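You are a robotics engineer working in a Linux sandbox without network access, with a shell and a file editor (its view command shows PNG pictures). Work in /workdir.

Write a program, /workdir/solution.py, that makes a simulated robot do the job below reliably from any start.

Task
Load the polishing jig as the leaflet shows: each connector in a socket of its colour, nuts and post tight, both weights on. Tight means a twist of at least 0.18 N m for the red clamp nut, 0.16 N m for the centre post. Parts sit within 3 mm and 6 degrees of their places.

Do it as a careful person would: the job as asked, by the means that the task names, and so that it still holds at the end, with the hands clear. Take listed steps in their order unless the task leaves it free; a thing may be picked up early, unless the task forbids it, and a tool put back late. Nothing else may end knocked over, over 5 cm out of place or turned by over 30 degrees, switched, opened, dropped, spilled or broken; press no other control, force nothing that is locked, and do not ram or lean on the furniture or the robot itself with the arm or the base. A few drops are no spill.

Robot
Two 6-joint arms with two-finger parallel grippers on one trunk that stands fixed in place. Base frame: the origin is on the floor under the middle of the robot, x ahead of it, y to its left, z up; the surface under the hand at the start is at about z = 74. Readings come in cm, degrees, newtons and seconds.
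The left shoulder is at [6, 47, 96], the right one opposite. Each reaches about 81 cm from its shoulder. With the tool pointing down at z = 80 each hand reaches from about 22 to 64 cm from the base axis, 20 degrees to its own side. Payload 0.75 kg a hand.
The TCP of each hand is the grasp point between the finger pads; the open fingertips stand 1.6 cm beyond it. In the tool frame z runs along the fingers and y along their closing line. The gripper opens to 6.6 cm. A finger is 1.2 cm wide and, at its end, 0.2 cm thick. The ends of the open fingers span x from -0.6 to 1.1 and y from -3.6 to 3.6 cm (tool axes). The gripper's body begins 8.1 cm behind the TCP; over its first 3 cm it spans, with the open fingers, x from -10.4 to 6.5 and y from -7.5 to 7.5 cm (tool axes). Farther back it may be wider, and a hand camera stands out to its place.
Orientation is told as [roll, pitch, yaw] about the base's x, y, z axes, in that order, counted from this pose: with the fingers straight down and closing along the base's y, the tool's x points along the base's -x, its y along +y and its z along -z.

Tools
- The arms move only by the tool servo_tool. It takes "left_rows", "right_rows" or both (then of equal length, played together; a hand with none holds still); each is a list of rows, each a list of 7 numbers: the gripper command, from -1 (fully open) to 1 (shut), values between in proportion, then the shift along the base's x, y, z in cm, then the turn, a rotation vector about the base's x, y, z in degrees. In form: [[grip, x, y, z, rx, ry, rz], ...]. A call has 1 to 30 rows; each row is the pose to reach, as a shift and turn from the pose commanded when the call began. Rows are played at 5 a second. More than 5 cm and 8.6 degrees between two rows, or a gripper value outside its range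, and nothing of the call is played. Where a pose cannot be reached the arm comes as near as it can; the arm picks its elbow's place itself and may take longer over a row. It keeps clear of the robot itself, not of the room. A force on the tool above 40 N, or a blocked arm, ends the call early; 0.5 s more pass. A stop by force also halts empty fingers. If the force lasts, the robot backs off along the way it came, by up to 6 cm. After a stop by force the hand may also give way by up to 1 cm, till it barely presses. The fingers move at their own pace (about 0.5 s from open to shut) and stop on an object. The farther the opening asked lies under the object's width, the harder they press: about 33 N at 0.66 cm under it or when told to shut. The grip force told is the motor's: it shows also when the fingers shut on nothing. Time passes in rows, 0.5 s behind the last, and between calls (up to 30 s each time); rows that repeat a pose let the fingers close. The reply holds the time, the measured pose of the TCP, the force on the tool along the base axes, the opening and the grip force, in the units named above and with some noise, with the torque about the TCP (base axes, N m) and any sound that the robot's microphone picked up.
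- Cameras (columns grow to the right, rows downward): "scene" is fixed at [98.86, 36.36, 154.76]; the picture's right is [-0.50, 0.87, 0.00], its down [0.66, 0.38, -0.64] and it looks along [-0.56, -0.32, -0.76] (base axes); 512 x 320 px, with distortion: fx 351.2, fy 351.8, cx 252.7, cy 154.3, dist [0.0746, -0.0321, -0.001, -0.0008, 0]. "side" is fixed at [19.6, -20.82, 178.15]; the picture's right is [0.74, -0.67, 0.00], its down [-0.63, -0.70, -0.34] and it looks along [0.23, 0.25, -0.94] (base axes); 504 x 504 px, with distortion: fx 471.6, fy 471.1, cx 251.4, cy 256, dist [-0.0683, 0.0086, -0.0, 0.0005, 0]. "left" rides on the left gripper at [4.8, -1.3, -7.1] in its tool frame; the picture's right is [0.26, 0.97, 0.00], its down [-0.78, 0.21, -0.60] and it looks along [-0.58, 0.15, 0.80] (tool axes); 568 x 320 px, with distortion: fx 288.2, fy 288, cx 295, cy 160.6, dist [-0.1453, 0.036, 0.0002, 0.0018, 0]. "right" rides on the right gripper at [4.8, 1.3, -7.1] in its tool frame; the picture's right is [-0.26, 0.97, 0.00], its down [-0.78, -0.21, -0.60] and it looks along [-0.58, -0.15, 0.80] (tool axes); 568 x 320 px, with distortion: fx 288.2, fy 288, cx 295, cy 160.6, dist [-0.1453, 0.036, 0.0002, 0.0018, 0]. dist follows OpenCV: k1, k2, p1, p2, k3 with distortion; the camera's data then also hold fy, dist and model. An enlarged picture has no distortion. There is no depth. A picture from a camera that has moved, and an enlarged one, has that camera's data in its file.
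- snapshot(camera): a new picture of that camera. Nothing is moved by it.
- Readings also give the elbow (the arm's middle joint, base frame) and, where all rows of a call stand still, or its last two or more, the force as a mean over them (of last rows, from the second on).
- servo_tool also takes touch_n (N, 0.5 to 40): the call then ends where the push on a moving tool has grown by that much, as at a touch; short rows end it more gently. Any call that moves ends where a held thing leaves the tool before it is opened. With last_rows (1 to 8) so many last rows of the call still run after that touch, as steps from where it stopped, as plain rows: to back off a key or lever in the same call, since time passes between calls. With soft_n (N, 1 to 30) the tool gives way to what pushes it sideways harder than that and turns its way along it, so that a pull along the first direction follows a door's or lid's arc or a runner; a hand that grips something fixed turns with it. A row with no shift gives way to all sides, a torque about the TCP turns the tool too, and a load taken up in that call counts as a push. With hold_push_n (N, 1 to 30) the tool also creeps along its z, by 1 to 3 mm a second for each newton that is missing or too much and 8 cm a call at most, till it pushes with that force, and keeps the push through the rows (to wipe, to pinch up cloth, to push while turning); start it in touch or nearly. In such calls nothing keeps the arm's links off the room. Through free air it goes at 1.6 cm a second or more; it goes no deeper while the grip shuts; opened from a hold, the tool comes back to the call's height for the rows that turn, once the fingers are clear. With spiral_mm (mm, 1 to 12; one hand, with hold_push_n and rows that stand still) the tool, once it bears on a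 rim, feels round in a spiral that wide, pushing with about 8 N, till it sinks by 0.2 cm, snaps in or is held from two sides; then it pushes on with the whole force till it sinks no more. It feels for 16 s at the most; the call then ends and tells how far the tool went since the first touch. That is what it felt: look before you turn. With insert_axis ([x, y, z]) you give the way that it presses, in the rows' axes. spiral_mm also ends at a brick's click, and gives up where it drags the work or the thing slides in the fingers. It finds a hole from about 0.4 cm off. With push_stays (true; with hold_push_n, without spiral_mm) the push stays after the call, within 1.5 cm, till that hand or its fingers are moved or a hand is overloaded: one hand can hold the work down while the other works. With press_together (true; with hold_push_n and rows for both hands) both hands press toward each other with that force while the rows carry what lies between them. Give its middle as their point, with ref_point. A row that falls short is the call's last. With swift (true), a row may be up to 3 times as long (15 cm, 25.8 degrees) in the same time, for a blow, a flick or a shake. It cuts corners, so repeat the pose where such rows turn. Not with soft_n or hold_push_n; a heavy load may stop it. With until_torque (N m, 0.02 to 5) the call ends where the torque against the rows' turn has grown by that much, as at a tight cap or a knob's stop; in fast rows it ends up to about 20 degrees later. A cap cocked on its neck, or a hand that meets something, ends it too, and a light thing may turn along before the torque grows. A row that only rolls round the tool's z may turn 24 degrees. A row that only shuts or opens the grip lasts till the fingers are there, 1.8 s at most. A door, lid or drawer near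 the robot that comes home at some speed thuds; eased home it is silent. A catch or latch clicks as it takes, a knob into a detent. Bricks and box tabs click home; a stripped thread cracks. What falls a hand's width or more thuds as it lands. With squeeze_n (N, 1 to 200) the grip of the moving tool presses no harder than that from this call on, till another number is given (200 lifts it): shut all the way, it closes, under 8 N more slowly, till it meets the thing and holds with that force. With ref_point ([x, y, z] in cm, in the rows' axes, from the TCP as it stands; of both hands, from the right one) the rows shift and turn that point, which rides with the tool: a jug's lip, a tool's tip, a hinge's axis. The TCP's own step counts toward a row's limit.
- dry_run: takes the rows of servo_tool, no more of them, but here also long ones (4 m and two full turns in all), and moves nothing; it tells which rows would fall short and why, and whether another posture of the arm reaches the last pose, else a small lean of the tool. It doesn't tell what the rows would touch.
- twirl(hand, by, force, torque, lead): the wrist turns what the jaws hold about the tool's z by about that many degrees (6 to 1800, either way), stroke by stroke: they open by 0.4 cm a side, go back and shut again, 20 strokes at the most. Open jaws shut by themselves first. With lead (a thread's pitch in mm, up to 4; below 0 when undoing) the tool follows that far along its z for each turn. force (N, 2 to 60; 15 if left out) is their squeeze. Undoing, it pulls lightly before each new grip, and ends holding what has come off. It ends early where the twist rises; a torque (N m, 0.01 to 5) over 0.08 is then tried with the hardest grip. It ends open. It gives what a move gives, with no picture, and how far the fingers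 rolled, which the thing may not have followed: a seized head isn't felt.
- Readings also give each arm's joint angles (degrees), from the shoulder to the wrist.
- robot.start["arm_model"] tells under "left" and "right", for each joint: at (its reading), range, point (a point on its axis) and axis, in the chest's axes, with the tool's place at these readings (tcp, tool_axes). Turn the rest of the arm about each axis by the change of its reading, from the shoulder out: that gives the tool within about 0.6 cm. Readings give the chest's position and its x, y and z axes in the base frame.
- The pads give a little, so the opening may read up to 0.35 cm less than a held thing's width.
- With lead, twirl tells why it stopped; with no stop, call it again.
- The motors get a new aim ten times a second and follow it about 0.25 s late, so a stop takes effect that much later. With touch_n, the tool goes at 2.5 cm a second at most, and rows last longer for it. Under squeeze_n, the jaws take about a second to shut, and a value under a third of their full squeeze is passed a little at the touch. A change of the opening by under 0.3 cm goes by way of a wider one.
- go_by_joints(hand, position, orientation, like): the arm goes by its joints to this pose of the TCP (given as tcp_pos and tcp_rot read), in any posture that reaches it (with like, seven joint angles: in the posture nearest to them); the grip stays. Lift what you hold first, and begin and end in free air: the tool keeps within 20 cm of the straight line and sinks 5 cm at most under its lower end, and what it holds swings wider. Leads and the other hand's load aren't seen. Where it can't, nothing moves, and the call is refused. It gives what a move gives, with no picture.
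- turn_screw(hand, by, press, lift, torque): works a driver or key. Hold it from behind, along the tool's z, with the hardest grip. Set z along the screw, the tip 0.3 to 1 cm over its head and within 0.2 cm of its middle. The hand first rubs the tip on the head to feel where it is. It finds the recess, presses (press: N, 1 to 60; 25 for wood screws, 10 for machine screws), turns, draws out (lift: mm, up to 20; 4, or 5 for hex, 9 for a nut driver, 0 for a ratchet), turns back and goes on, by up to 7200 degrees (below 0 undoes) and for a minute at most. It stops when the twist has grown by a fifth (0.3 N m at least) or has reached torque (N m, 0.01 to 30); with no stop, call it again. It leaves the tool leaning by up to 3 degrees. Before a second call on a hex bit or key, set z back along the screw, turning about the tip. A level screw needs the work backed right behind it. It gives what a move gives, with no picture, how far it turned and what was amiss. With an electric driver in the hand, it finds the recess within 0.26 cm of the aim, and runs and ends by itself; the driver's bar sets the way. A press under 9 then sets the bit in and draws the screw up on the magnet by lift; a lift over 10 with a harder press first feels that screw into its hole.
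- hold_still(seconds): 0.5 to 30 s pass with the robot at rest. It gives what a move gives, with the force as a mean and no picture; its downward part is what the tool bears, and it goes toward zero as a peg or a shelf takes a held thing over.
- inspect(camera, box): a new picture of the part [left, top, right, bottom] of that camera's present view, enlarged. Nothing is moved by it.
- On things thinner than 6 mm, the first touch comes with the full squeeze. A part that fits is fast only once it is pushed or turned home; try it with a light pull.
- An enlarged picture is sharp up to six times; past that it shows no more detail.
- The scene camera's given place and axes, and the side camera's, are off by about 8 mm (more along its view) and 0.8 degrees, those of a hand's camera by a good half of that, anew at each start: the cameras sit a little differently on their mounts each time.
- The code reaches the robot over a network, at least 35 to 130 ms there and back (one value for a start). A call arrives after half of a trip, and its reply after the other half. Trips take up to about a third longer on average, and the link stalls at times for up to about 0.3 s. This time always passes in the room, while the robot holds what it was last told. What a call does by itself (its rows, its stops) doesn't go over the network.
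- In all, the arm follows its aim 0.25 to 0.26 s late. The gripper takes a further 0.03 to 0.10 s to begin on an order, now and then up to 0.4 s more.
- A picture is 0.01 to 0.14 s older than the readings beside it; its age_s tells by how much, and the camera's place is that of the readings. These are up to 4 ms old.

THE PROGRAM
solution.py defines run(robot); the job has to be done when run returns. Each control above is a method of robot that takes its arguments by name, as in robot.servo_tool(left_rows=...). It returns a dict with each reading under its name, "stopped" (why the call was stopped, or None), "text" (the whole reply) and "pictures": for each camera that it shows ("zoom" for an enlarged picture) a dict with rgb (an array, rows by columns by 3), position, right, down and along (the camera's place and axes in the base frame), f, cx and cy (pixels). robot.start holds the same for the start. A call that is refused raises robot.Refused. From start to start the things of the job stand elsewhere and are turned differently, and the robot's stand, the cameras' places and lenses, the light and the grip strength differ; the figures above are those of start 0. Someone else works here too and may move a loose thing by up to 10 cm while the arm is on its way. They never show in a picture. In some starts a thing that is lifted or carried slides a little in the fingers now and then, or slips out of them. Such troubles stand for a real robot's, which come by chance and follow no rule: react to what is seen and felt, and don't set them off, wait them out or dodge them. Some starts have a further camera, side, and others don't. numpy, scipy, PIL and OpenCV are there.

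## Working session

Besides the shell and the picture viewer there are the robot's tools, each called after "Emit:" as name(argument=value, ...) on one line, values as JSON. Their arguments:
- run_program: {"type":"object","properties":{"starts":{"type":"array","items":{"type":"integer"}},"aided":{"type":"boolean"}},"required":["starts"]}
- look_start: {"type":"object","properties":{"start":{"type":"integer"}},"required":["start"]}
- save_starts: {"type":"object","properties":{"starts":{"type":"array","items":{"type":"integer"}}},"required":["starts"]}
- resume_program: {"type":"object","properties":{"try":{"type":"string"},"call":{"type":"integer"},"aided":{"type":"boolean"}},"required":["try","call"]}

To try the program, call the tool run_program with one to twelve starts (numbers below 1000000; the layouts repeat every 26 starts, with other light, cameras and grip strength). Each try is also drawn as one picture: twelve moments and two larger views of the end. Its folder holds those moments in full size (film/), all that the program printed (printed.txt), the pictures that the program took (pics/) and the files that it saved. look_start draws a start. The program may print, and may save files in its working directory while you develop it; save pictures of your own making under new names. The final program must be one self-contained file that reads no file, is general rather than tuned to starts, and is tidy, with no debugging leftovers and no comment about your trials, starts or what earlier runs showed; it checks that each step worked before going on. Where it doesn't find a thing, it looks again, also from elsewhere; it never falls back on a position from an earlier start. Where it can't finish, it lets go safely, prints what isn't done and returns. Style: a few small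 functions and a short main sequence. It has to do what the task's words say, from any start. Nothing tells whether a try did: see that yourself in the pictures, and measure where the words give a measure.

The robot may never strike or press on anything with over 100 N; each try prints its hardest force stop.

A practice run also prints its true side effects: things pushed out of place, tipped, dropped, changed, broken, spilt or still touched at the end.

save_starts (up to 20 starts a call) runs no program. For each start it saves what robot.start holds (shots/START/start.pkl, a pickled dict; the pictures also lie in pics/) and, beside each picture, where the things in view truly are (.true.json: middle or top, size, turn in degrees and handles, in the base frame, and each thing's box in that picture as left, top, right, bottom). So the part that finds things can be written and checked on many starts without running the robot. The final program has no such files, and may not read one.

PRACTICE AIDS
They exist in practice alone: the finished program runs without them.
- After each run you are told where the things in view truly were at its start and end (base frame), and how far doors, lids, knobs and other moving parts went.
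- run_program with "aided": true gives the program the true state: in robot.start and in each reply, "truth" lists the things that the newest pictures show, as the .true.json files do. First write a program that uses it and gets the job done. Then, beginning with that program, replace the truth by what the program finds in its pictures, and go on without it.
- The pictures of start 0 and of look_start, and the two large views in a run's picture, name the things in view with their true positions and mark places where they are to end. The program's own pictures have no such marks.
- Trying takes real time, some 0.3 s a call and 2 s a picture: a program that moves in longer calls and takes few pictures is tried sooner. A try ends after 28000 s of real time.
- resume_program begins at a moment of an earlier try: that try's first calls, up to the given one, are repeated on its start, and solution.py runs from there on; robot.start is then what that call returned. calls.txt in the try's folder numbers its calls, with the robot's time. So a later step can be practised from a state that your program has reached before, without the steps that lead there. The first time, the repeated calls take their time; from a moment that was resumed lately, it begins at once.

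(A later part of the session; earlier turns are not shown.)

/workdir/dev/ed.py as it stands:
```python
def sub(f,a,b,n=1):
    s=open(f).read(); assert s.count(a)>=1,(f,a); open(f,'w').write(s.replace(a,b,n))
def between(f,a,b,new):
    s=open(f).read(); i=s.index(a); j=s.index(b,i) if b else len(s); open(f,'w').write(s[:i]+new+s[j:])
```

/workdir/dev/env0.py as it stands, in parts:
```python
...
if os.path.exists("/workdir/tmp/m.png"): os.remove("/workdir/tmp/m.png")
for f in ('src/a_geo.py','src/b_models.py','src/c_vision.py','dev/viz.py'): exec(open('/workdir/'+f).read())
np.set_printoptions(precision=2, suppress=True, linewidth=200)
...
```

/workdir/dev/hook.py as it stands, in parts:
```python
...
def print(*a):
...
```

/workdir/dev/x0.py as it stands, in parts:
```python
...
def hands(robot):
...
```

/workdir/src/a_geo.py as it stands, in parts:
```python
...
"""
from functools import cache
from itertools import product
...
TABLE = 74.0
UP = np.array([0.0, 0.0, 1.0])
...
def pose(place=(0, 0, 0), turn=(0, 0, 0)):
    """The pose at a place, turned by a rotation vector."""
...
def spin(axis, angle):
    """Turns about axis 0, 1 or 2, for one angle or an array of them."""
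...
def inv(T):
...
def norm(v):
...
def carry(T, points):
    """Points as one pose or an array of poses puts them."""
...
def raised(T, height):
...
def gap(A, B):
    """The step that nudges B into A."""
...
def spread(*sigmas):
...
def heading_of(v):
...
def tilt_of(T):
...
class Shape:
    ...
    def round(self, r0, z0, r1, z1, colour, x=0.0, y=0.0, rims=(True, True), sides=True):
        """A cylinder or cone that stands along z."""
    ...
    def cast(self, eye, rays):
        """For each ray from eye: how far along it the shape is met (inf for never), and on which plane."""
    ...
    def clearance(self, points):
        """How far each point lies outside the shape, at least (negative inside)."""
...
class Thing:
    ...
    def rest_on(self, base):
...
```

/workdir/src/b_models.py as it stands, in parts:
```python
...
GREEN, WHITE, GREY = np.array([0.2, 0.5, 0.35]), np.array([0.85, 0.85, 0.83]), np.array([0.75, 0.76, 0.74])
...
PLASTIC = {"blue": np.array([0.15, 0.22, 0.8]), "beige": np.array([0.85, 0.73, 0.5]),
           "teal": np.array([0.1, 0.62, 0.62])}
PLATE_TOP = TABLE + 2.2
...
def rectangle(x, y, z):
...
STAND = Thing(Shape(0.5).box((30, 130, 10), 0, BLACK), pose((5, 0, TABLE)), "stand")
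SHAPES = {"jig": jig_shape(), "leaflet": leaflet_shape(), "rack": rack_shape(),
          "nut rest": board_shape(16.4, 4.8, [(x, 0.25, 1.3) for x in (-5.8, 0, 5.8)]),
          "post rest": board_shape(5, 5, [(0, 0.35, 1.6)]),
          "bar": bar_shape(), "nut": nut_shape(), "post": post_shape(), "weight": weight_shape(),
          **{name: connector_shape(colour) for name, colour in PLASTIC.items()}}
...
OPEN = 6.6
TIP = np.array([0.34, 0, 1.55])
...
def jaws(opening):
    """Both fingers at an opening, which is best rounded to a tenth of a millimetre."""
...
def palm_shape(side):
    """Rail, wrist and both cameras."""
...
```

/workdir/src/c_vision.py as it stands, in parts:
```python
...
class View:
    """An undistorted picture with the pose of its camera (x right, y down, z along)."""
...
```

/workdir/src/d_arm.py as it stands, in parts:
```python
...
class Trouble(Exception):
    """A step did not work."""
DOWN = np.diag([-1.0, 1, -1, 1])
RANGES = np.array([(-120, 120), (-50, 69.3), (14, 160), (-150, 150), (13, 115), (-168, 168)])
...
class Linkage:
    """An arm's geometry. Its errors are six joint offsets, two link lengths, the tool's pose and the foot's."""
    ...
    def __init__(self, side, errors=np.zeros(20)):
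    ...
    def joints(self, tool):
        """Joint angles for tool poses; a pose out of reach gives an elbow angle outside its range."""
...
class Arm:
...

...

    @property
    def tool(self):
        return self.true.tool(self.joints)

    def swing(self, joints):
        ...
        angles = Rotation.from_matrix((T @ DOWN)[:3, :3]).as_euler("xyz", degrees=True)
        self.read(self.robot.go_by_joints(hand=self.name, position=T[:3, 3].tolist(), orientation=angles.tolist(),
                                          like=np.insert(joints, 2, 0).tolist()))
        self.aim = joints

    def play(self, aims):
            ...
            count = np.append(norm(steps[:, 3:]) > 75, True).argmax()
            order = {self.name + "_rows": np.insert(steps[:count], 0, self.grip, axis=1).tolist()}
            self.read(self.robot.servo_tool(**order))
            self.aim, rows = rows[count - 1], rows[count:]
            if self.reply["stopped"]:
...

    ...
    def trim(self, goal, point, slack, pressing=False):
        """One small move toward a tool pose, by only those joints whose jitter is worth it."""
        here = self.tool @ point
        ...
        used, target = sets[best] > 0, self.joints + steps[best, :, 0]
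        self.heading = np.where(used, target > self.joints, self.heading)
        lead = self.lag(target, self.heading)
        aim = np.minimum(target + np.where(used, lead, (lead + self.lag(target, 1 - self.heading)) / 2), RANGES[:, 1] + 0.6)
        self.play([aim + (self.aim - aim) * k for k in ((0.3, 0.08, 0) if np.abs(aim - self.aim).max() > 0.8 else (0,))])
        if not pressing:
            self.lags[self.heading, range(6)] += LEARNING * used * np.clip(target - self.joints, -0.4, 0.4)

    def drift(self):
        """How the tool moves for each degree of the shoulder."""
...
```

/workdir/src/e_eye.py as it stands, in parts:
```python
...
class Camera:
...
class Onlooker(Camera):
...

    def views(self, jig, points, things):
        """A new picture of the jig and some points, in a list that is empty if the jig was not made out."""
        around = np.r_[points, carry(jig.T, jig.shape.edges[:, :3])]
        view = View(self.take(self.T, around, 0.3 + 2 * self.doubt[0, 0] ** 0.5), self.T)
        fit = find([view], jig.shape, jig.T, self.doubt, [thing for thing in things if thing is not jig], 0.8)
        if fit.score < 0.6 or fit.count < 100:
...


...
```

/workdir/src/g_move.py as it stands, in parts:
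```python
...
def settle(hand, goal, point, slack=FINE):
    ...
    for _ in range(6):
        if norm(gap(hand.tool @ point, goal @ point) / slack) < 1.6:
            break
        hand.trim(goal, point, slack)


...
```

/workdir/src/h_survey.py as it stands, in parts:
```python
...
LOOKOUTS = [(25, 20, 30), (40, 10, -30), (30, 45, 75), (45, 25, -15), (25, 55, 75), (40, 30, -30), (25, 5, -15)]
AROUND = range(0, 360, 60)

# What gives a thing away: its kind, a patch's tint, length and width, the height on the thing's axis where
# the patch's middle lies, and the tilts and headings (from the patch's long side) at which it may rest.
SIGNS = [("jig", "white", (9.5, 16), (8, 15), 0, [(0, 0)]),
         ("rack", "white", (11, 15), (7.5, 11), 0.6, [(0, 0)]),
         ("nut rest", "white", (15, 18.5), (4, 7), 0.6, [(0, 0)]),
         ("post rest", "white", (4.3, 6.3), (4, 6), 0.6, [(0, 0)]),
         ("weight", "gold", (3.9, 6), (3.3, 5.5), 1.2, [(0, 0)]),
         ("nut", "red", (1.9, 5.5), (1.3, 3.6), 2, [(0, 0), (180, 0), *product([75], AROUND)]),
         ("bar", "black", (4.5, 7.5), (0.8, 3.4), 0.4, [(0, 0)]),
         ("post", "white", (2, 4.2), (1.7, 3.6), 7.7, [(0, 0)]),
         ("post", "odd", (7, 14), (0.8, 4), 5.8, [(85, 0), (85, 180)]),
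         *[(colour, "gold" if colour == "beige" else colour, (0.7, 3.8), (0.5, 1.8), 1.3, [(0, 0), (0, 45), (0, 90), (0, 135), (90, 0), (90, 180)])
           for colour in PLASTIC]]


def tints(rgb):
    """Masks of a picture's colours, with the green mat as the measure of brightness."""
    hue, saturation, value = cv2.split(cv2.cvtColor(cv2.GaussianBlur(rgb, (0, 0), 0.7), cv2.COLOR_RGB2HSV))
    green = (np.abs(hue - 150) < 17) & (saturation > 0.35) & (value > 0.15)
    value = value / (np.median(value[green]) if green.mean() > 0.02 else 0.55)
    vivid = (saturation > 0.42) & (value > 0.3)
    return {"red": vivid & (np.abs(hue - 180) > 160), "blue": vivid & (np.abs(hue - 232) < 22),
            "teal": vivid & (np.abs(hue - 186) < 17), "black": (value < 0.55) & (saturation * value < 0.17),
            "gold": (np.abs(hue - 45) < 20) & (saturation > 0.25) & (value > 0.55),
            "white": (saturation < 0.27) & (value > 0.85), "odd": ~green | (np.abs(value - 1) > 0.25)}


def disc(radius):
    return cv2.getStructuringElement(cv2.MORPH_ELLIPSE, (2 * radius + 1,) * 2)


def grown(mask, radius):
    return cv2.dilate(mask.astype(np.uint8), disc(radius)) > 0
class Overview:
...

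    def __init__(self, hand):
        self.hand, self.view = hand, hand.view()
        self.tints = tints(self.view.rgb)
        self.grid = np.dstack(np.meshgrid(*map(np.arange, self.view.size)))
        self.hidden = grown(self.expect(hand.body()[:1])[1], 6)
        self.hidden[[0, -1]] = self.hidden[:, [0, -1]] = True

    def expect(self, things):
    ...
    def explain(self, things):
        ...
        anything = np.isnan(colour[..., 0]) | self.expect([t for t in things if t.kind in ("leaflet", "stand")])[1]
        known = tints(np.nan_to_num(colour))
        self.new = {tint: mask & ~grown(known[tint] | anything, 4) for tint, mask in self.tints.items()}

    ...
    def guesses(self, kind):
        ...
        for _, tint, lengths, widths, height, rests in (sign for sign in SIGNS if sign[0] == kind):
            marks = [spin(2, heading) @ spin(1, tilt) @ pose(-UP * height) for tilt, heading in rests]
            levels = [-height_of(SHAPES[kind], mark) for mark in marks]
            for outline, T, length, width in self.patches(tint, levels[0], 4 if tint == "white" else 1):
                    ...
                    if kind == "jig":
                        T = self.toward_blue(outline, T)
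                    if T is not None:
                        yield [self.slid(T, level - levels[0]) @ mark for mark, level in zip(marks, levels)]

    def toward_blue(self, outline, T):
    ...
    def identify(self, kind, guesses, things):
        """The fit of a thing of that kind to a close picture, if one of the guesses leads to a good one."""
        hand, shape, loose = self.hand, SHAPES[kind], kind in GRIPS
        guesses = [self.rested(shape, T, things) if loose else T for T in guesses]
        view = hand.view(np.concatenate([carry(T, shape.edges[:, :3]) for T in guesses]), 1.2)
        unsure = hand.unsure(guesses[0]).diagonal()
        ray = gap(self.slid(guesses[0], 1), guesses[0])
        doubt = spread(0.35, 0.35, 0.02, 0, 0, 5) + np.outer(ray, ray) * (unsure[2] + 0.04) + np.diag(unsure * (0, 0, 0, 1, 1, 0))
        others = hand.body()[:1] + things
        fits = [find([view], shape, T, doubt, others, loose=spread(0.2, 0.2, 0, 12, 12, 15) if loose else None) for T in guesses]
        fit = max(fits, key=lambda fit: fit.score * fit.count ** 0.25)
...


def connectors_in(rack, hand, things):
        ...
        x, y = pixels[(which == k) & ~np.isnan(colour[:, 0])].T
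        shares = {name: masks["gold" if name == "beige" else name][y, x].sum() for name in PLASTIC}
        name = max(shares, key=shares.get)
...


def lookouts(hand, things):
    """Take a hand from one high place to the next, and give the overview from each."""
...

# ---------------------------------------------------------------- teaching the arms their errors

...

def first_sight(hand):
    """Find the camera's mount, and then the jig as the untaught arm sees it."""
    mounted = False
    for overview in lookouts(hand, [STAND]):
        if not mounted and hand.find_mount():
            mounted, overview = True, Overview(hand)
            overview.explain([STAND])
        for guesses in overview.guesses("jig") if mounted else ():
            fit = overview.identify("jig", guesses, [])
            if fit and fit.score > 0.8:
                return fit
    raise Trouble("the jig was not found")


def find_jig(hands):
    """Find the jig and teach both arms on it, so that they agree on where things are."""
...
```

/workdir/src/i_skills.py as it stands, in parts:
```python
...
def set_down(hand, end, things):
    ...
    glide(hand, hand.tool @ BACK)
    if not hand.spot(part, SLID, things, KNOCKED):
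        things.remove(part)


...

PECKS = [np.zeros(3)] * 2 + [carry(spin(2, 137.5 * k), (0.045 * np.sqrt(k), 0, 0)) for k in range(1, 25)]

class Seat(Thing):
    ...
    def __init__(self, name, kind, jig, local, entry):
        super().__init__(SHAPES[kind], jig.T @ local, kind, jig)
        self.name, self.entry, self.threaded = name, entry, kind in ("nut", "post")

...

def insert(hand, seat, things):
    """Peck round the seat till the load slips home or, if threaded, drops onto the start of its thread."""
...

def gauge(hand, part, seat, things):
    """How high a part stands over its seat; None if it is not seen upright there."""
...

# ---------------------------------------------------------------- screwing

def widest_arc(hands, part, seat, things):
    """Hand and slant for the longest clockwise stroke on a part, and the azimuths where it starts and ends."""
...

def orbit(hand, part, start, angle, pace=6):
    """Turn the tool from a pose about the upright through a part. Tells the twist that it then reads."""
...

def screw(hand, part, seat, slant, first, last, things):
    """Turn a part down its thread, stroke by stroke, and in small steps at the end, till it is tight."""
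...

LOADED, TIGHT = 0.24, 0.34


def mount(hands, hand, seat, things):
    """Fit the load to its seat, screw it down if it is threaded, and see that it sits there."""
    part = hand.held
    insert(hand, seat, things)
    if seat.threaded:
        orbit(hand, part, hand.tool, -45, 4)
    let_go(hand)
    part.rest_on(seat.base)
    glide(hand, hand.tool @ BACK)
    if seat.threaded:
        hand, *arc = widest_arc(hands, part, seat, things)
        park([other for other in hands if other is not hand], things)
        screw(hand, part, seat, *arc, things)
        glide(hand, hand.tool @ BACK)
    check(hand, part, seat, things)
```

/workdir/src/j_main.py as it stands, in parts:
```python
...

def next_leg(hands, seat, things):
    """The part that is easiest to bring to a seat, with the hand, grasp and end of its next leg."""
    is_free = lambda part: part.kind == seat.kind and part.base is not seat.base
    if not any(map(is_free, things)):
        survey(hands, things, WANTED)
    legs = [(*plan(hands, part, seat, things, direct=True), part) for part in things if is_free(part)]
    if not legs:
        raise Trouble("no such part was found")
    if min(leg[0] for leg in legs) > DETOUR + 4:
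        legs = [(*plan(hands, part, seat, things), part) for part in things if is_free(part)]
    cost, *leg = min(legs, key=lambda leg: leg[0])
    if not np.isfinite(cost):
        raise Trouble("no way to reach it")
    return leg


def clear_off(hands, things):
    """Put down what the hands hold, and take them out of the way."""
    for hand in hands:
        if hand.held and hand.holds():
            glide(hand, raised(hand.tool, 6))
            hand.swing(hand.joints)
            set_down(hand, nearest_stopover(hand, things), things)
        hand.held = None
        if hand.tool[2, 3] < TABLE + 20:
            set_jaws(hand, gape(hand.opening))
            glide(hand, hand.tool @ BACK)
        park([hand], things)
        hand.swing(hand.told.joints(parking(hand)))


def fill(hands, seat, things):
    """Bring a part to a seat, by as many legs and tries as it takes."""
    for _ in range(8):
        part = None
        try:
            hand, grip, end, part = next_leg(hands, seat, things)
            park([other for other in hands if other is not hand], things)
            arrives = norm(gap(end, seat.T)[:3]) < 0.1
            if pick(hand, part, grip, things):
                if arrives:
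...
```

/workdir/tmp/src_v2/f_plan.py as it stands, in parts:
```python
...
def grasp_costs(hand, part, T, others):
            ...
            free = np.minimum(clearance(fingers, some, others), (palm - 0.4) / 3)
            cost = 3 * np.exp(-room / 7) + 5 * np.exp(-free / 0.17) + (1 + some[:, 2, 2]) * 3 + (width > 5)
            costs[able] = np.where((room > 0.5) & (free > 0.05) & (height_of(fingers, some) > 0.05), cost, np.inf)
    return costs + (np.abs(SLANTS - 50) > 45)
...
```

```bash
cd /workdir && cp -r src tmp/src_v3 && python3 - <<'E'
exec(open('dev/ed.py').read())
# ---- arm
f='src/d_arm.py'
sub(f,'''    @property
    def tool(self):
        return self.true.tool(self.joints)
''','''    def order(self, control, **arguments):
        try:
            self.read(getattr(self.robot, control)(**arguments))
        except self.robot.Refused as refusal:
            raise Trouble(f"a move was refused ({refusal})") from None

    @property
    def tool(self):
        return self.true.tool(self.joints)
''')
sub(f,'''        self.read(self.robot.go_by_joints(hand=self.name, position=T[:3, 3].tolist(), orientation=angles.tolist(),
                                          like=np.insert(joints, 2, 0).tolist()))
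''','''        self.order("go_by_joints", hand=self.name, position=T[:3, 3].tolist(), orientation=angles.tolist(),
                   like=np.insert(joints, 2, 0).tolist())
''')
sub(f,'''            order = {self.name + "_rows": np.insert(steps[:count], 0, self.grip, axis=1).tolist()}
            self.read(self.robot.servo_tool(**order))
''','''            self.order("servo_tool", **{self.name + "_rows": np.insert(steps[:count], 0, self.grip, axis=1).tolist()})
''')
sub(f,'''        """One small move toward a tool pose, by only those joints whose jitter is worth it."""''','''        """One small move toward a tool pose, by only those joints whose jitter is worth it. Tells if any was."""''')
sub(f,'''        self.heading = np.where(used, target > self.joints, self.heading)
        lead = self.lag(target, self.heading)
        aim = np.minimum(target + np.where(used, lead, (lead + self.lag(target, 1 - self.heading)) / 2), RANGES[:, 1] + 0.6)
''','''        if not used.any():
            return False
        self.heading = np.where(used, target > self.joints, self.heading)
        lead, back = self.lag(target, self.heading), self.lag(target, 1 - self.heading)
        aim = np.minimum(target + np.where(used, lead, (lead + back) / 2), RANGES[:, 1] + 0.6)
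''')
sub(f,'''np.clip(target - self.joints, -0.4, 0.4)
''','''np.clip(target - self.joints, -0.4, 0.4)
        return True
''')
sub('src/g_move.py','''        if norm(gap(hand.tool @ point, goal @ point) / slack) < 1.6:
            break
        hand.trim(goal, point, slack)
''','''        if norm(gap(hand.tool @ point, goal @ point) / slack) < 1.6 or not hand.trim(goal, point, slack):
            break
''')
# ---- eye
f='src/e_eye.py'
sub(f,'''    def views(self, jig, points, things):''','''    def view(self, points, margin=0.0):
        return View(self.take(self.T, points, margin), self.T)

    def body(self):
        return []

    def unsure(self, T):
        return spread(0.3, 0.3, 0.3, 0.5, 0.5, 0.5)

    def views(self, jig, points, things):''')
sub(f,'''        around = np.r_[points, carry(jig.T, jig.shape.edges[:, :3])]
        view = View(self.take(self.T, around, 0.3 + 2 * self.doubt[0, 0] ** 0.5), self.T)
''','''        view = self.view(np.r_[points, carry(jig.T, jig.shape.edges[:, :3])], 0.3 + 2 * self.doubt[0, 0] ** 0.5)
''')
# ---- planner
f='src/f_plan.py'
sub(f,'''            cost = 3 * np.exp(-room / 7) + 5 * np.exp(-free / 0.17) + (1 + some[:, 2, 2]) * 3 + (width > 5)
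''','''            stretch = np.exp((30 - hand.true.joints(some)[:, 2]) / 12)
            cost = 3 * np.exp(-room / 7) + 2 * stretch + 5 * np.exp(-free / 0.17) + 3 * (1 + some[:, 2, 2]) + (width > 5)
''')
# ---- survey
f='src/h_survey.py'
between(f,'# What gives a thing away','def disc','''# What gives a thing away: its kind, a patch's tint, length and width, the height on the thing's axis where
# the patch's middle lies, and the ways it may rest (heading from the patch's long side, tilt, roll).
FLAT = [(0, 0, 0)]
SIGNS = [("jig", "white", (9.5, 16), (8, 15), 0, FLAT),
         ("rack", "white", (11, 15), (7.5, 11), 0.6, FLAT),
         ("nut rest", "white", (15, 18.5), (4, 7), 0.6, FLAT),
         ("post rest", "white", (4.3, 6.3), (4, 6), 0.6, FLAT),
         ("weight", "gold", (3.9, 6), (3.3, 5.5), 1.2, FLAT),
         ("nut", "red", (1.9, 5.5), (1.3, 3.6), 2, [*FLAT, (0, 180, 0), *product(range(0, 360, 60), [75], [0])]),
         ("bar", "black", (4.5, 7.5), (0.8, 3.4), 0.4, [*FLAT, (90, 90, 90)]),
         ("post", "white", (2, 4.2), (1.7, 3.6), 7.7, FLAT),
         ("post", "odd", (7, 14), (0.8, 4), 5.8, [(0, 85, 0), (180, 85, 0)]),
         ("post", "odd", (5, 25), (1.2, 5), 0, FLAT),
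         *[(colour, colour, (0.7, 3.8), (0.5, 1.8), 1.3, [*product((0, 45, 90, 135), [0], [0]),
                                                          *product((0, 180), [90], (0, 90))]) for colour in PLASTIC]]


def tints(rgb):
    """Masks of a picture's colours, with the green mat as the measure of brightness and cast."""
    rgb = cv2.GaussianBlur(rgb, (0, 0), 0.7)
    hue, saturation, value = cv2.split(cv2.cvtColor(rgb, cv2.COLOR_RGB2HSV))
    green = (np.abs(hue - 150) < 17) & (saturation > 0.35) & (value > 0.15)
    mat = np.median(rgb[green], axis=0) if green.mean() > 0.02 else GREEN
    hue, saturation, value = cv2.split(cv2.cvtColor((rgb / mat * MAT).astype(np.float32), cv2.COLOR_RGB2HSV))
    vivid, yellow = (saturation > 0.42) & (value > 0.3), (np.abs(hue - 48) < 22) & (value > 0.55)
    return {"red": vivid & (np.abs(hue - 180) > 160), "blue": vivid & (np.abs(hue - 232) < 22),
            "teal": vivid & (np.abs(hue - 186) < 17), "black": (value < 0.55) & (saturation * value < 0.17),
            "gold": yellow & (saturation > 0.25), "beige": yellow & (saturation > 0.14),
            "white": (saturation < 0.25) & (value > 0.85), "odd": ~green | (np.abs(value - 1) > 0.25)}


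''')
sub(f,'AROUND = range(0, 360, 60)\n','MAT = np.array([0.455, 1, 0.78])\n')
sub(f,'''    def __init__(self, hand):
        self.hand, self.view = hand, hand.view()
''','''    def __init__(self, eye, things, points=None):
        self.eye, self.view = eye, eye.view(points)
''')
sub(f,'''hand.body()[:1])[1], 6)
        self.hidden[[0, -1]] = self.hidden[:, [0, -1]] = True
''','''eye.body()[:1])[1], 6)
        self.hidden[[0, -1]] = self.hidden[:, [0, -1]] = True
        self.explain(things)
''')
sub(f,'''        known = tints(np.nan_to_num(colour))
''','''        known = tints((np.nan_to_num(colour) + (colour == GREEN.astype(np.float32)).all(axis=-1, keepdims=True) * 0))
''')
sub(f,'''        known = tints((np.nan_to_num(colour) + (colour == GREEN.astype(np.float32)).all(axis=-1, keepdims=True) * 0))
''','''        known = tints(np.nan_to_num(colour))
''')
sub(f,'''            marks = [spin(2, heading) @ spin(1, tilt) @ pose(-UP * height) for tilt, heading in rests]
''','''            marks = [spin(2, a) @ spin(1, b) @ spin(2, c) @ pose(-UP * height) for a, b, c in rests]
''')
sub(f,'''                        T = self.toward_blue(outline, T)
''','''                        T = self.toward_blue(outline, T)
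                    elif height == 0:
                        T = T @ pose((np.sign(carry(inv(T), self.view.T[:3, 3])[0]) * (length / 2 - 1), 0, 0))
''')
sub(f,'''        hand, shape, loose = self.hand, SHAPES[kind], kind in GRIPS
''','''        eye, shape, loose = self.eye, SHAPES[kind], kind in GRIPS
''')
sub(f,'view = hand.view(np.concatenate(','view = eye.view(np.concatenate(')
sub(f,'unsure = hand.unsure(guesses[0])','unsure = eye.unsure(guesses[0])')
sub(f,'others = hand.body()[:1] + things\n        fits','others = eye.body()[:1] + things\n        fits')
sub(f,'masks["gold" if name == "beige" else name][y, x]','masks["gold" if name == "beige" else name][y, x]')
between(f,'def lookouts','# ---------------------------------------------------------------- teaching','''def lookouts(hand, things, turn):
    """Take a hand from one high place to the next, turned so far from its usual heading, and give the overviews."""
    set_jaws(hand, OPEN)
    for x, y, heading in LOOKOUTS:
        travel(hand, pose((x, -y * hand.side, 106)) @ spin(2, (heading + turn) * hand.side) @ DOWN, things)
        yield Overview(hand, things)


def overviews(hands, things):
    """Wide pictures by both hands and by the onlooker, in rounds that differ."""
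    for turn in TURNS:
        for hand in hands:
            yield from lookouts(hand, things, turn)
            park([hand], things)
        for x, y in product((38, 62), (-34, 0, 34)):
            yield Overview(hands[0].onlooker, things, rectangle(34, 44, TABLE) + (x, y, 0))


def survey(hands, things, wanted):
    """Look over the table till it holds the wanted number of things of each kind."""
    missing = lambda: [kind for kind in wanted if sum(thing.kind == kind for thing in things) < wanted[kind]]
    for overview in overviews(hands, things) if missing() else ():
        for kind in wanted:
            sought = lambda: kind in missing() and (overview.eye in hands or kind in GRIPS)
            for guesses in list(overview.guesses(kind)) if sought() else ():
                fit = overview.identify(kind, guesses, things) if sought() else None
                if fit and all(norm(gap(fit.T, other.T)[:3]) > 1.5 for other in things if other.kind == kind):
                    things.append(Thing(SHAPES[kind], fit.T, kind))
                    if kind == "rack":
                        things += connectors_in(things[-1], overview.eye, things)
                    overview.explain(things)
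        if not missing():
            break
    park(hands, things)


''')
sub(f,'MAT = np','TURNS = (0, 22, -22)\nMAT = np')
between(f,'def first_sight','def find_jig','''def first_sight(hand):
    """Find the camera's mount, and then the jig as the untaught arm sees it."""
    mounted = False
    for turn in TURNS:
        for overview in lookouts(hand, [STAND], turn):
            if not mounted and hand.find_mount():
                mounted, overview = True, Overview(hand, [STAND])
            for guesses in overview.guesses("jig") if mounted else ():
                fit = overview.identify("jig", guesses, [])
                if fit and fit.score > 0.8:
                    return fit
    raise Trouble("the jig was not found")


''')
E
grep -n "GREEN" src/*.py | cut -c1-140; python3 - <<'E'
import colorsys
print(colorsys.hsv_to_rgb(155.5/360,.545,1))
E
```

```text
src/b_models.py:5:GREEN, WHITE, GREY = np.array([0.2, 0.5, 0.35]), np.array([0.85, 0.85, 0.83]), np.array([0.75, 0.76, 0.74])
src/c_vision.py:50:    depth, colour, which = np.full(len(rays), np.inf), np.tile(GREEN, (len(rays), 1)), np.full(len(rays), -1)
src/h_survey.py:31:    mat = np.median(rgb[green], axis=0) if green.mean() > 0.02 else GREEN
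(0.45499999999999996, 1, 0.7774583333333334)
```

```bash
cd /workdir && python3 - <<'E'
exec(open('dev/ed.py').read())
sub('src/b_models.py','GREEN, WHITE, GREY = np.array([0.2, 0.5, 0.35]), np.array([0.85, 0.85, 0.83]), np.array([0.75, 0.76, 0.74])','GREEN, WHITE = np.array([0.23, 0.5, 0.39]), np.array([0.85, 0.85, 0.83])')
f='src/h_survey.py'
sub(f,'MAT = np.array([0.455, 1, 0.78])\n','')
sub(f,'(rgb / mat * MAT)','(rgb / mat * GREEN / GREEN[1])')
f='src/i_skills.py'
sub(f,'''PECKS = [np.zeros(3)] * 2 + [carry(spin(2, 137.5 * k), (0.045 * np.sqrt(k), 0, 0)) for k in range(1, 25)]''',
'''PECKS = [np.zeros(3)] * 3 + [carry(spin(2, 137.5 * k), (0.055 * np.sqrt(k), 0, 0)) for k in range(1, 15)]''')
sub(f,'''self.name, self.entry, self.threaded = name, entry, kind in ("nut", "post")''','''self.name, self.entry, self.threaded, self.part = name, entry, kind in ("nut", "post"), None''')
between(f,'def insert','def gauge','''def miss_of(hand, seat, things):
    """How far beside and how high above its seat the load is seen."""
    hand.feel(things, seat.base)
    miss = gap(hand.tool @ hand.hold, seat.T)
    return norm(miss[:2]), miss[2]


def slides_home(hand, seat, things):
    """Press a load home if it has entered. Tells whether it is home."""
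    return miss_of(hand, seat, things)[1] < seat.entry - 0.15 and sink(hand, seat.T @ inv(hand.hold)) < 0.3


def catches(hand, seat, things):
    """Turn a load onto its thread if it stands on the stud. Tells whether it stays there; if not, it is turned free."""
    on_stud = lambda: np.all(np.less(miss_of(hand, seat, things), (0.2, seat.entry + 0.1)))
    turned = 45 * on_stud()
    if turned:
        orbit(hand, hand.held, raised(hand.tool, -0.08), -turned, 4)
        if on_stud():
            return True
    orbit(hand, hand.held, hand.tool, turned + 15, 4)
    return False


def insert(hand, seat, things):
    """Peck round the seat till the load goes on, and leave it there."""
    jig, part = seat.base, hand.held
    goal = lambda height=seat.entry + 0.9: raised(seat.T @ inv(hand.hold), height)
    approach(hand, goal, jig, things)
    for aside in PECKS:
        hand.feel(things, jig)
        if hand.true.room(goal()) < 0.5:
            break
        peck(hand, pose(aside) @ goal(seat.entry))
        if (catches if seat.threaded else slides_home)(hand, seat, things):
            let_go(hand)
            part.rest_on(jig)
            seat.part = part
            return glide(hand, hand.tool @ BACK)
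        glide(hand, raised(hand.tool, 0.7), 0.6)
    raise Trouble("it would not go on")


''')
between(f,'def gauge','# ---------------------------------------------------------------- screwing','''def gauge(hand, seat, things):
    """How high a seat's part stands over it; None if the part is not seen upright there."""
    part = seat.part
    sight_jig(hand, seat.base, things, PLAY)
    part.T = raised(seat.T, gap(part.T, seat.T)[2])
    views = hand.onlooker.views(seat.base, carry(part.T, part.shape.edges[:, :3]), hand.body() + things)
    fit = hand.sight(part, spread(0.04, 0.04, 0.3, 1.5, 1.5, 2), things, views=views)
    if fit.score < 0.55 or fit.count < 30 or tilt_of(inv(seat.T) @ fit.T) > 5:
        return None
    part.T = raised(seat.T, gap(fit.T, seat.T)[2])
    return gap(fit.T, seat.T)[2]


def stands(hand, seat, things, highest):
    """Whether a seat's part is seen on it, at most so high, with looks from elsewhere if the first leaves doubt."""
    seen = False
    for turn in (None, -40, 40, 0):
        if turn is not None:
            goal = outlook(hand, seat.T[:3, 3], things, turn, 20, 20)
            if goal is None:
                continue
            travel(hand, goal, things)
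        height = gauge(hand, seat, things)
        seen = seen or height is not None
        if height is not None and -0.25 < height < highest:
            return True
    if not (seen and seat.threaded):
        seat.part = None
    return False


''')
between(f,'def widest_arc','def orbit','''LOADED, TIGHT = 0.24, 0.34


def widest_arc(hands, seat, things):
    """Hand and slant for the longest clockwise stroke on a seat's part, and the azimuths where it starts and ends."""
    others, arcs = [thing for thing in things if thing is not seat.part], []
    for hand in hands:
        costs = grasp_costs(hand, seat.part, pose(seat.T[:3, 3]), others)
        worst = np.maximum.accumulate([np.roll(costs, k, axis=0) for k in range(10)])
        worth = np.where(worst < 7, 15 * np.arange(10)[:, None, None] - 4 * worst, -np.inf)
        steps, azimuth, slant = np.unravel_index(worth.argmax(), worth.shape)
        arcs.append((worth.max(), hand, slant, AZIMUTHS[azimuth], AZIMUTHS[azimuth] - 15 * steps))
    worth, *arc = max(arcs, key=lambda arc: arc[0])
    if worth < 0:
        raise Trouble("no room to turn it")
    return arc


''')
between(f,'def screw',None,'''def stroke(hand, part, grasp, first, last, step):
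    """Grip a part and turn it clockwise in steps, till it is tight or the arc ends. Tells the twists on the way."""
    settle(hand, grasp(first), pose(TIP), FINE * 2)
    set_jaws(hand, 0)
    if not hand.holds():
        raise Trouble("the fingers missed it")
    twists, azimuth = [0.0], first
    while azimuth > last and twists[-1] < TIGHT:
        twists.append(orbit(hand, part, grasp(azimuth), -step))
        azimuth -= step
    set_jaws(hand, gape(hand.width))
    part.T = raised(part.T, (azimuth - first) / 3600)
    orbit(hand, part, grasp(azimuth), first - azimuth, 7)
    return twists


def screw(hand, seat, slant, first, last, things):
    """Turn a seat's part down its thread, in small steps near the end, till two strokes running find it tight."""
    part, tight = seat.part, 0
    grasp = lambda azimuth: pose(part.T[:3, 3]) @ spin(2, azimuth) @ GRIPS[part.kind].poses[0, slant]
    hand.width = GRIPS[part.kind].widths[0]
    set_jaws(hand, gape(hand.width))
    approach(hand, lambda: grasp(first) @ BACK, seat.base, things)
    glide(hand, grasp(first), 0.8)
    for turned in range(0, 3300, first - last):
        if turned % 450 < first - last:
            height = gauge(hand, seat, things)
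            if height is not None and height > max(seat.entry + 0.15 - turned / 3600, 0.25):
                raise Trouble("it does not go down its thread")
        near = tight or gap(part.T, seat.T)[2] < 0.09
        twists = stroke(hand, part, grasp, first, last, 15 if near else first - last)
        tight = tight + 1 if max(twists) > TIGHT or min(twists[1:]) > LOADED else 0
        if tight == 2:
            return glide(hand, hand.tool @ BACK)
    raise Trouble("it did not get tight")


def fasten(hands, hand, seat, things):
    """Screw a seat's part down if it is threaded, and make sure that it sits there."""
    if seat.threaded:
        if not stands(hand, seat, things, seat.entry + 0.2):
            raise Trouble("it is not on its thread")
        hand, *arc = widest_arc(hands, seat, things)
        park([other for other in hands if other is not hand], things)
        screw(hand, seat, *arc, things)
    if not stands(hand, seat, things, 0.22):
        raise Trouble("it does not sit right")
    seat.part.T = seat.T
''')
f='src/j_main.py'
between(f,'def next_leg',None,'''def next_leg(hands, seat, things):
    """The part that is easiest to bring to a seat, with the hand, grasp and end of its next leg."""
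    parts = [part for part in things if part.kind == seat.kind and part.base is not seat.base]
    if not parts:
        raise Trouble("no such part was found")
    legs = [(*plan(hands, part, seat, things, direct=True), part) for part in parts]
    if min(leg[0] for leg in legs) > DETOUR + 4:
        legs = [(*plan(hands, part, seat, things), part) for part in parts]
    cost, *leg = min(legs, key=lambda leg: leg[0])
    if not np.isfinite(cost):
        raise Trouble("no way to reach it")
    return leg


def clear_off(hands, things):
    """Put down what the hands hold, and take them out of the way."""
    for hand in hands:
        with suppress(Trouble):
            if hand.held and hand.holds():
                glide(hand, raised(hand.tool, 6))
                hand.swing(hand.joints)
                set_down(hand, nearest_stopover(hand, things), things)
        hand.held = None
        with suppress(Trouble):
            if hand.tool[2, 3] < TABLE + 20:
                set_jaws(hand, gape(hand.width))
                glide(hand, hand.tool @ BACK)
        with suppress(Trouble):
            park([hand], things)
        with suppress(Trouble):
            hand.swing(hand.told.joints(parking(hand)))


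def recover(hands, part, things):
    """Clear off, forget where a part was, along with its rack if it stood in one, and look for it anew."""
    clear_off(hands, things)
    wanted = {kind: count if kind in GRIPS else sum(thing.kind == kind for thing in things)
              for kind, count in WANTED.items()}
    if part:
        gone = part.base if part.base and part.base.kind == "rack" else part
        things[:] = [thing for thing in things if gone not in (thing, thing.base)]
    with suppress(Trouble):
        survey(hands, things, wanted)


def fill(hands, seat, things):
    """Bring a part to a seat and fasten it, by as many legs and tries as it takes."""
    hand = hands[0]
    for _ in range(10):
        part = seat.part
        try:
            if not part:
                hand, grip, end, part = next_leg(hands, seat, things)
                park([other for other in hands if other is not hand], things)
                if not pick(hand, part, grip, things):
                    continue
                if norm(gap(end, seat.T)[:3]) > 0.1:
                    set_down(hand, end, things)
                    continue
                seat.T = end
                insert(hand, seat, things)
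            return fasten(hands, hand, seat, things)
        except Trouble as trouble:
            print(f"Trouble with {seat.name}: {trouble}.")
            recover(hands, None if seat.part else part, things)
    raise Trouble("it did not work in several tries")


def get_ready(hands, things):
    """Find the jig and all other things, and teach the arms. Tells the jig."""
    for hand in hands:
        hand.swing(hand.told.joints(parking(hand)))
    jig = find_jig(hands)
    things.append(jig)
    hands[0].onlooker.views(jig, jig.T[None, :3, 3], things)
    for wanted in ({"leaflet": 1}, {"rack": 1}, WANTED):
        survey(hands, things, wanted)
    for hand in hands:
        study(hand, jig, things, LOW_LOOKS, TABLE)
    return jig


def run(robot):
    onlooker = Onlooker(robot)
    hands, things, left = [Hand(robot, name, onlooker) for name in ("left", "right")], [STAND], ["the whole job"]
    try:
        seats = seats_of(get_ready(hands, things))
        for k, seat in enumerate(seats):
            left = [later.name for later in seats[k:]]
            fill(hands, seat, things)
        print("The jig is loaded.")
    except Trouble as trouble:
        print(f"Stopped: {trouble}. Not done: {', '.join(left)}.")
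    clear_off(hands, things)
''')
sub('src/a_geo.py','from functools import cache','from contextlib import suppress\nfrom functools import cache')
sub('src/i_skills.py','''    if not hand.spot(part, SLID, things, KNOCKED):
        things.remove(part)
''','''    if not hand.spot(part, SLID, things, KNOCKED):
        raise Trouble("it did not stay where it was put")
''')
E
cat > dev/mock.py <<'E'
exec(open('/workdir/dev/env.py').read())
from ranges import truth as _truth
JIGS=[(51,2),(51,2),(51,7),(56,2),(51,-8),(51,2),(51,-3),(51,-8),(51,2),(51,-8),(51,2),(51,-8),(56,7),(56,-3),(51,2),(56,-8),(51,-8),(56,-3),(51,-3),(51,2),(51,2),(51,-8),(51,-3),(56,2),(56,-3),(51,2)]
KIND={'clamp bar':'bar','red clamp nut':'nut','centre post':'post','ring weight':'weight','blue stub connector':'blue','teal stub connector':'teal','beige stub connector':'beige'}
def layout(s):
    jx,jy=JIGS[s]; jig=Thing(SHAPES['jig'],pose((jx,jy,PLATE_TOP)),'jig'); mk=lambda k,x,y,a=0:Thing(SHAPES[k],pose((x,y,TABLE))@spin(2,a),k)
    th=[STAND,jig,mk('leaflet',jx+16,0),mk('nut rest',jx-6.5,jy-23.5,90),mk('post rest',jx+1.5,jy-16.5)]; seen=[]
    for t in _truth(s):
        if t['name'] in KIND and all(norm(np.array(t['centre'])-c)>.5 for c in seen):
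            seen.append(np.array(t['centre'])); k=KIND[t['name']]; sh=SHAPES[k]
            th.append(Thing(sh,pose(t['centre'])@spin(2,t['yaw'])@spin(1,t['tilt'])@pose(-(sh.low+sh.high)/2),k))
    C=[t for t in th if t.kind in PLASTIC]; rack=mk('rack',*np.mean([c.T[:2,3] for c in C],0),heading_of(C[0].T[:,0])); th.append(rack)
    for c in C: c.rest_on(rack)
    return th,jig
OUT=[]
class H(Hand):
    def __init__(s,side):
        s.side=side; s.name='LR'[side>0]; s.true=s.told=Linkage(side); s.palm=palm_shape(side); s.joints=s.true.joints(parking(s)); s.opening=OPEN; s.held=None; s.hold=np.eye(4); s.width=0; s.shut=False
        s.mount=pose((4.8,1.3*side,-7.1)); s.mount[:3,:3]=Rotation.from_matrix(np.c_[(-.26*side,.97,0),(-.78,-.21*side,-.6),(-.58,-.15*side,.8)]).as_matrix()
        s.camera=Camera.__new__(Camera); s.camera.lens=np.array([[288.,0,295],[0,288,160],[0,0,1]]); s.camera.dist=np.zeros(5); s.camera.size=np.array([568,320]); s.target=None
    def follow(s,path):
        path=np.array(path); r=np.minimum(path-RANGES[:,0],RANGES[:,1]-path).min()
        fn=sys._getframe(2).f_code.co_name
        if r<-.5: OUT.append(f'[limit{r:.0f} {fn}]')
        others=[t for t in TH if t is not s.held and t is not s.target]; tools=s.true.tool(path)
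        for nm,sh in (('f',jaws(round(s.opening,2))),('p',s.palm)):
            c=clearance(sh,tools,others).min()
            if c<0: OUT.append(f'[{nm}{c:.1f} {fn} {min(others,key=lambda t:clearance(sh,tools,[t]).min()).kind}]')
        s.joints=path[-1]
    def swing(s,j): s.joints=j
    def spot(s,thing,*a): return True
    def feel(s,*a): s.held.T=s.tool@s.hold
    def holds(s): return True
    def tap(s,d): pass
def set_jaws(h,o): h.opening=o if o else h.width
def settle(h,goal,*a): h.follow([h.true.joints(goal)])
def sight_jig(*a): return True
def gauge(h,seat,th): seat.part.T=seat.T; return 0
def slides_home(h,seat,th): settle(h,seat.T@inv(h.hold)); return True
def miss_of(h,seat,th): h.feel(); return 0,0
def orbit(hand,part,start,angle,pace=6):
    c=pose(part.T[:3,3]); hand.follow(hand.true.joints(c@spin(2,np.linspace(0,angle,8))@inv(c)@start)); return .4 if abs(angle)<16 and pace==6 and 0 else 0
def screw(hand,seat,slant,first,last,things):
    part=seat.part; hand.target=part; grasp=lambda azimuth: pose(part.T[:3,3])@spin(2,azimuth)@GRIPS[part.kind].poses[0,slant]
    OUT.append(f'~{hand.name}{first-last}'); set_jaws(hand,gape(GRIPS[part.kind].widths[0])); approach(hand,lambda:grasp(first)@BACK,seat.base,things); glide(hand,grasp(first)); orbit(hand,part,grasp(first),last-first); orbit(hand,part,grasp(last),first-last); glide(hand,hand.tool@BACK)
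_pick,_sd,_leg=pick,set_down,next_leg
def next_leg(hands,seat,things):
    h,g,E,p=r=_leg(hands,seat,things); o=[t for t in things if t is not p]
    OUT.append(f"{p.kind[:2]}:{h.name}{SLANTS[g[1]]}/{grasp_costs(h,p,p.T,o)[g]:.0f}+{grasp_costs(h,p,E,o)[g]:.0f}"+('>' if E[2,3]<PLATE_TOP-.1 or norm(gap(E,seat.T)[:3])>.1 else '')); h.target=p; h.width=GRIPS[p.kind].widths[g[0]]; return r
def set_down(h,E,th):
    p=h.held; _sd(h,E,th); p.T=resting(p,carry(E,GRIPS[p.kind].point),heading_of(E[:,2]),GRIPS[p.kind].lying) if tilt_of(E)>95 else E
def recover(*a): raise Trouble('x')
_p=print
def print(*a): OUT.append(' '.join(map(str,a)))
if __name__=='__main__':
  for s in eval(sys.argv[1]):
    TH,jig=layout(s); hands=[H(-1),H(1)]; OUT.clear(); t0=time.process_time()
    for seat in seats_of(jig):
        try: fill(hands,seat,TH)
        except Trouble:
            p=next(t for t in TH if t.kind==seat.kind and t.base is not jig) if not seat.part else seat.part
            p.rest_on(jig); p.T=seat.T
            for h in hands: h.held=None; h.joints=h.true.joints(parking(h))
    _p(s,JIGS[s],*OUT,f'cpu {time.process_time()-t0:.0f}',flush=True)
E
(python3 dev/mock.py 'range(0,26,2)' > tmp/m0.txt 2>&1 & python3 dev/mock.py 'range(1,26,2)' > tmp/m1.txt 2>&1; wait); cat tmp/m0.txt tmp/m1.txt
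```

```text
Traceback (most recent call last):
  File "/workdir/dev/mock.py", line 59, in <module>
    try: fill(hands,seat,TH)
         ~~~~^^^^^^^^^^^^^^^
  File "/workdir/src/j_main.py", line 63, in fill
    if not pick(hand, part, grip, things):
           ~~~~^^^^^^^^^^^^^^^^^^^^^^^^^^
  File "/workdir/src/i_skills.py", line 26, in pick
    locate(hand, part, things)
    ~~~~~~^^^^^^^^^^^^^^^^^^^^
  File "/workdir/src/i_skills.py", line 13, in locate
    if rack and not hand.spot(rack, hand.unsure(rack.T) + SLID, things):
                                    ~~~~~~~~~~~^^^^^^^^
  File "/workdir/src/e_eye.py", line 102, in unsure
    return 2 * slopes @ self.doubt @ slopes.T + spread(0.06, 0.06, 0.06, 0.15, 0.15, 0.15)
                        ^^^^^^^^^^
AttributeError: 'H' object has no attribute 'doubt'. Did you mean: 'mount'?
Traceback (most recent call last):
  File "/workdir/dev/mock.py", line 59, in <module>
    try: fill(hands,seat,TH)
         ~~~~^^^^^^^^^^^^^^^
  File "/workdir/src/j_main.py", line 63, in fill
    if not pick(hand, part, grip, things):
           ~~~~^^^^^^^^^^^^^^^^^^^^^^^^^^
  File "/workdir/src/i_skills.py", line 26, in pick
    locate(hand, part, things)
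    ~~~~~~^^^^^^^^^^^^^^^^^^^^
  File "/workdir/src/i_skills.py", line 13, in locate
    if rack and not hand.spot(rack, hand.unsure(rack.T) + SLID, things):
                                    ~~~~~~~~~~~^^^^^^^^
  File "/workdir/src/e_eye.py", line 102, in unsure
    return 2 * slopes @ self.doubt @ slopes.T + spread(0.06, 0.06, 0.06, 0.15, 0.15, 0.15)
                        ^^^^^^^^^^
AttributeError: 'H' object has no attribute 'doubt'. Did you mean: 'mount'?
```

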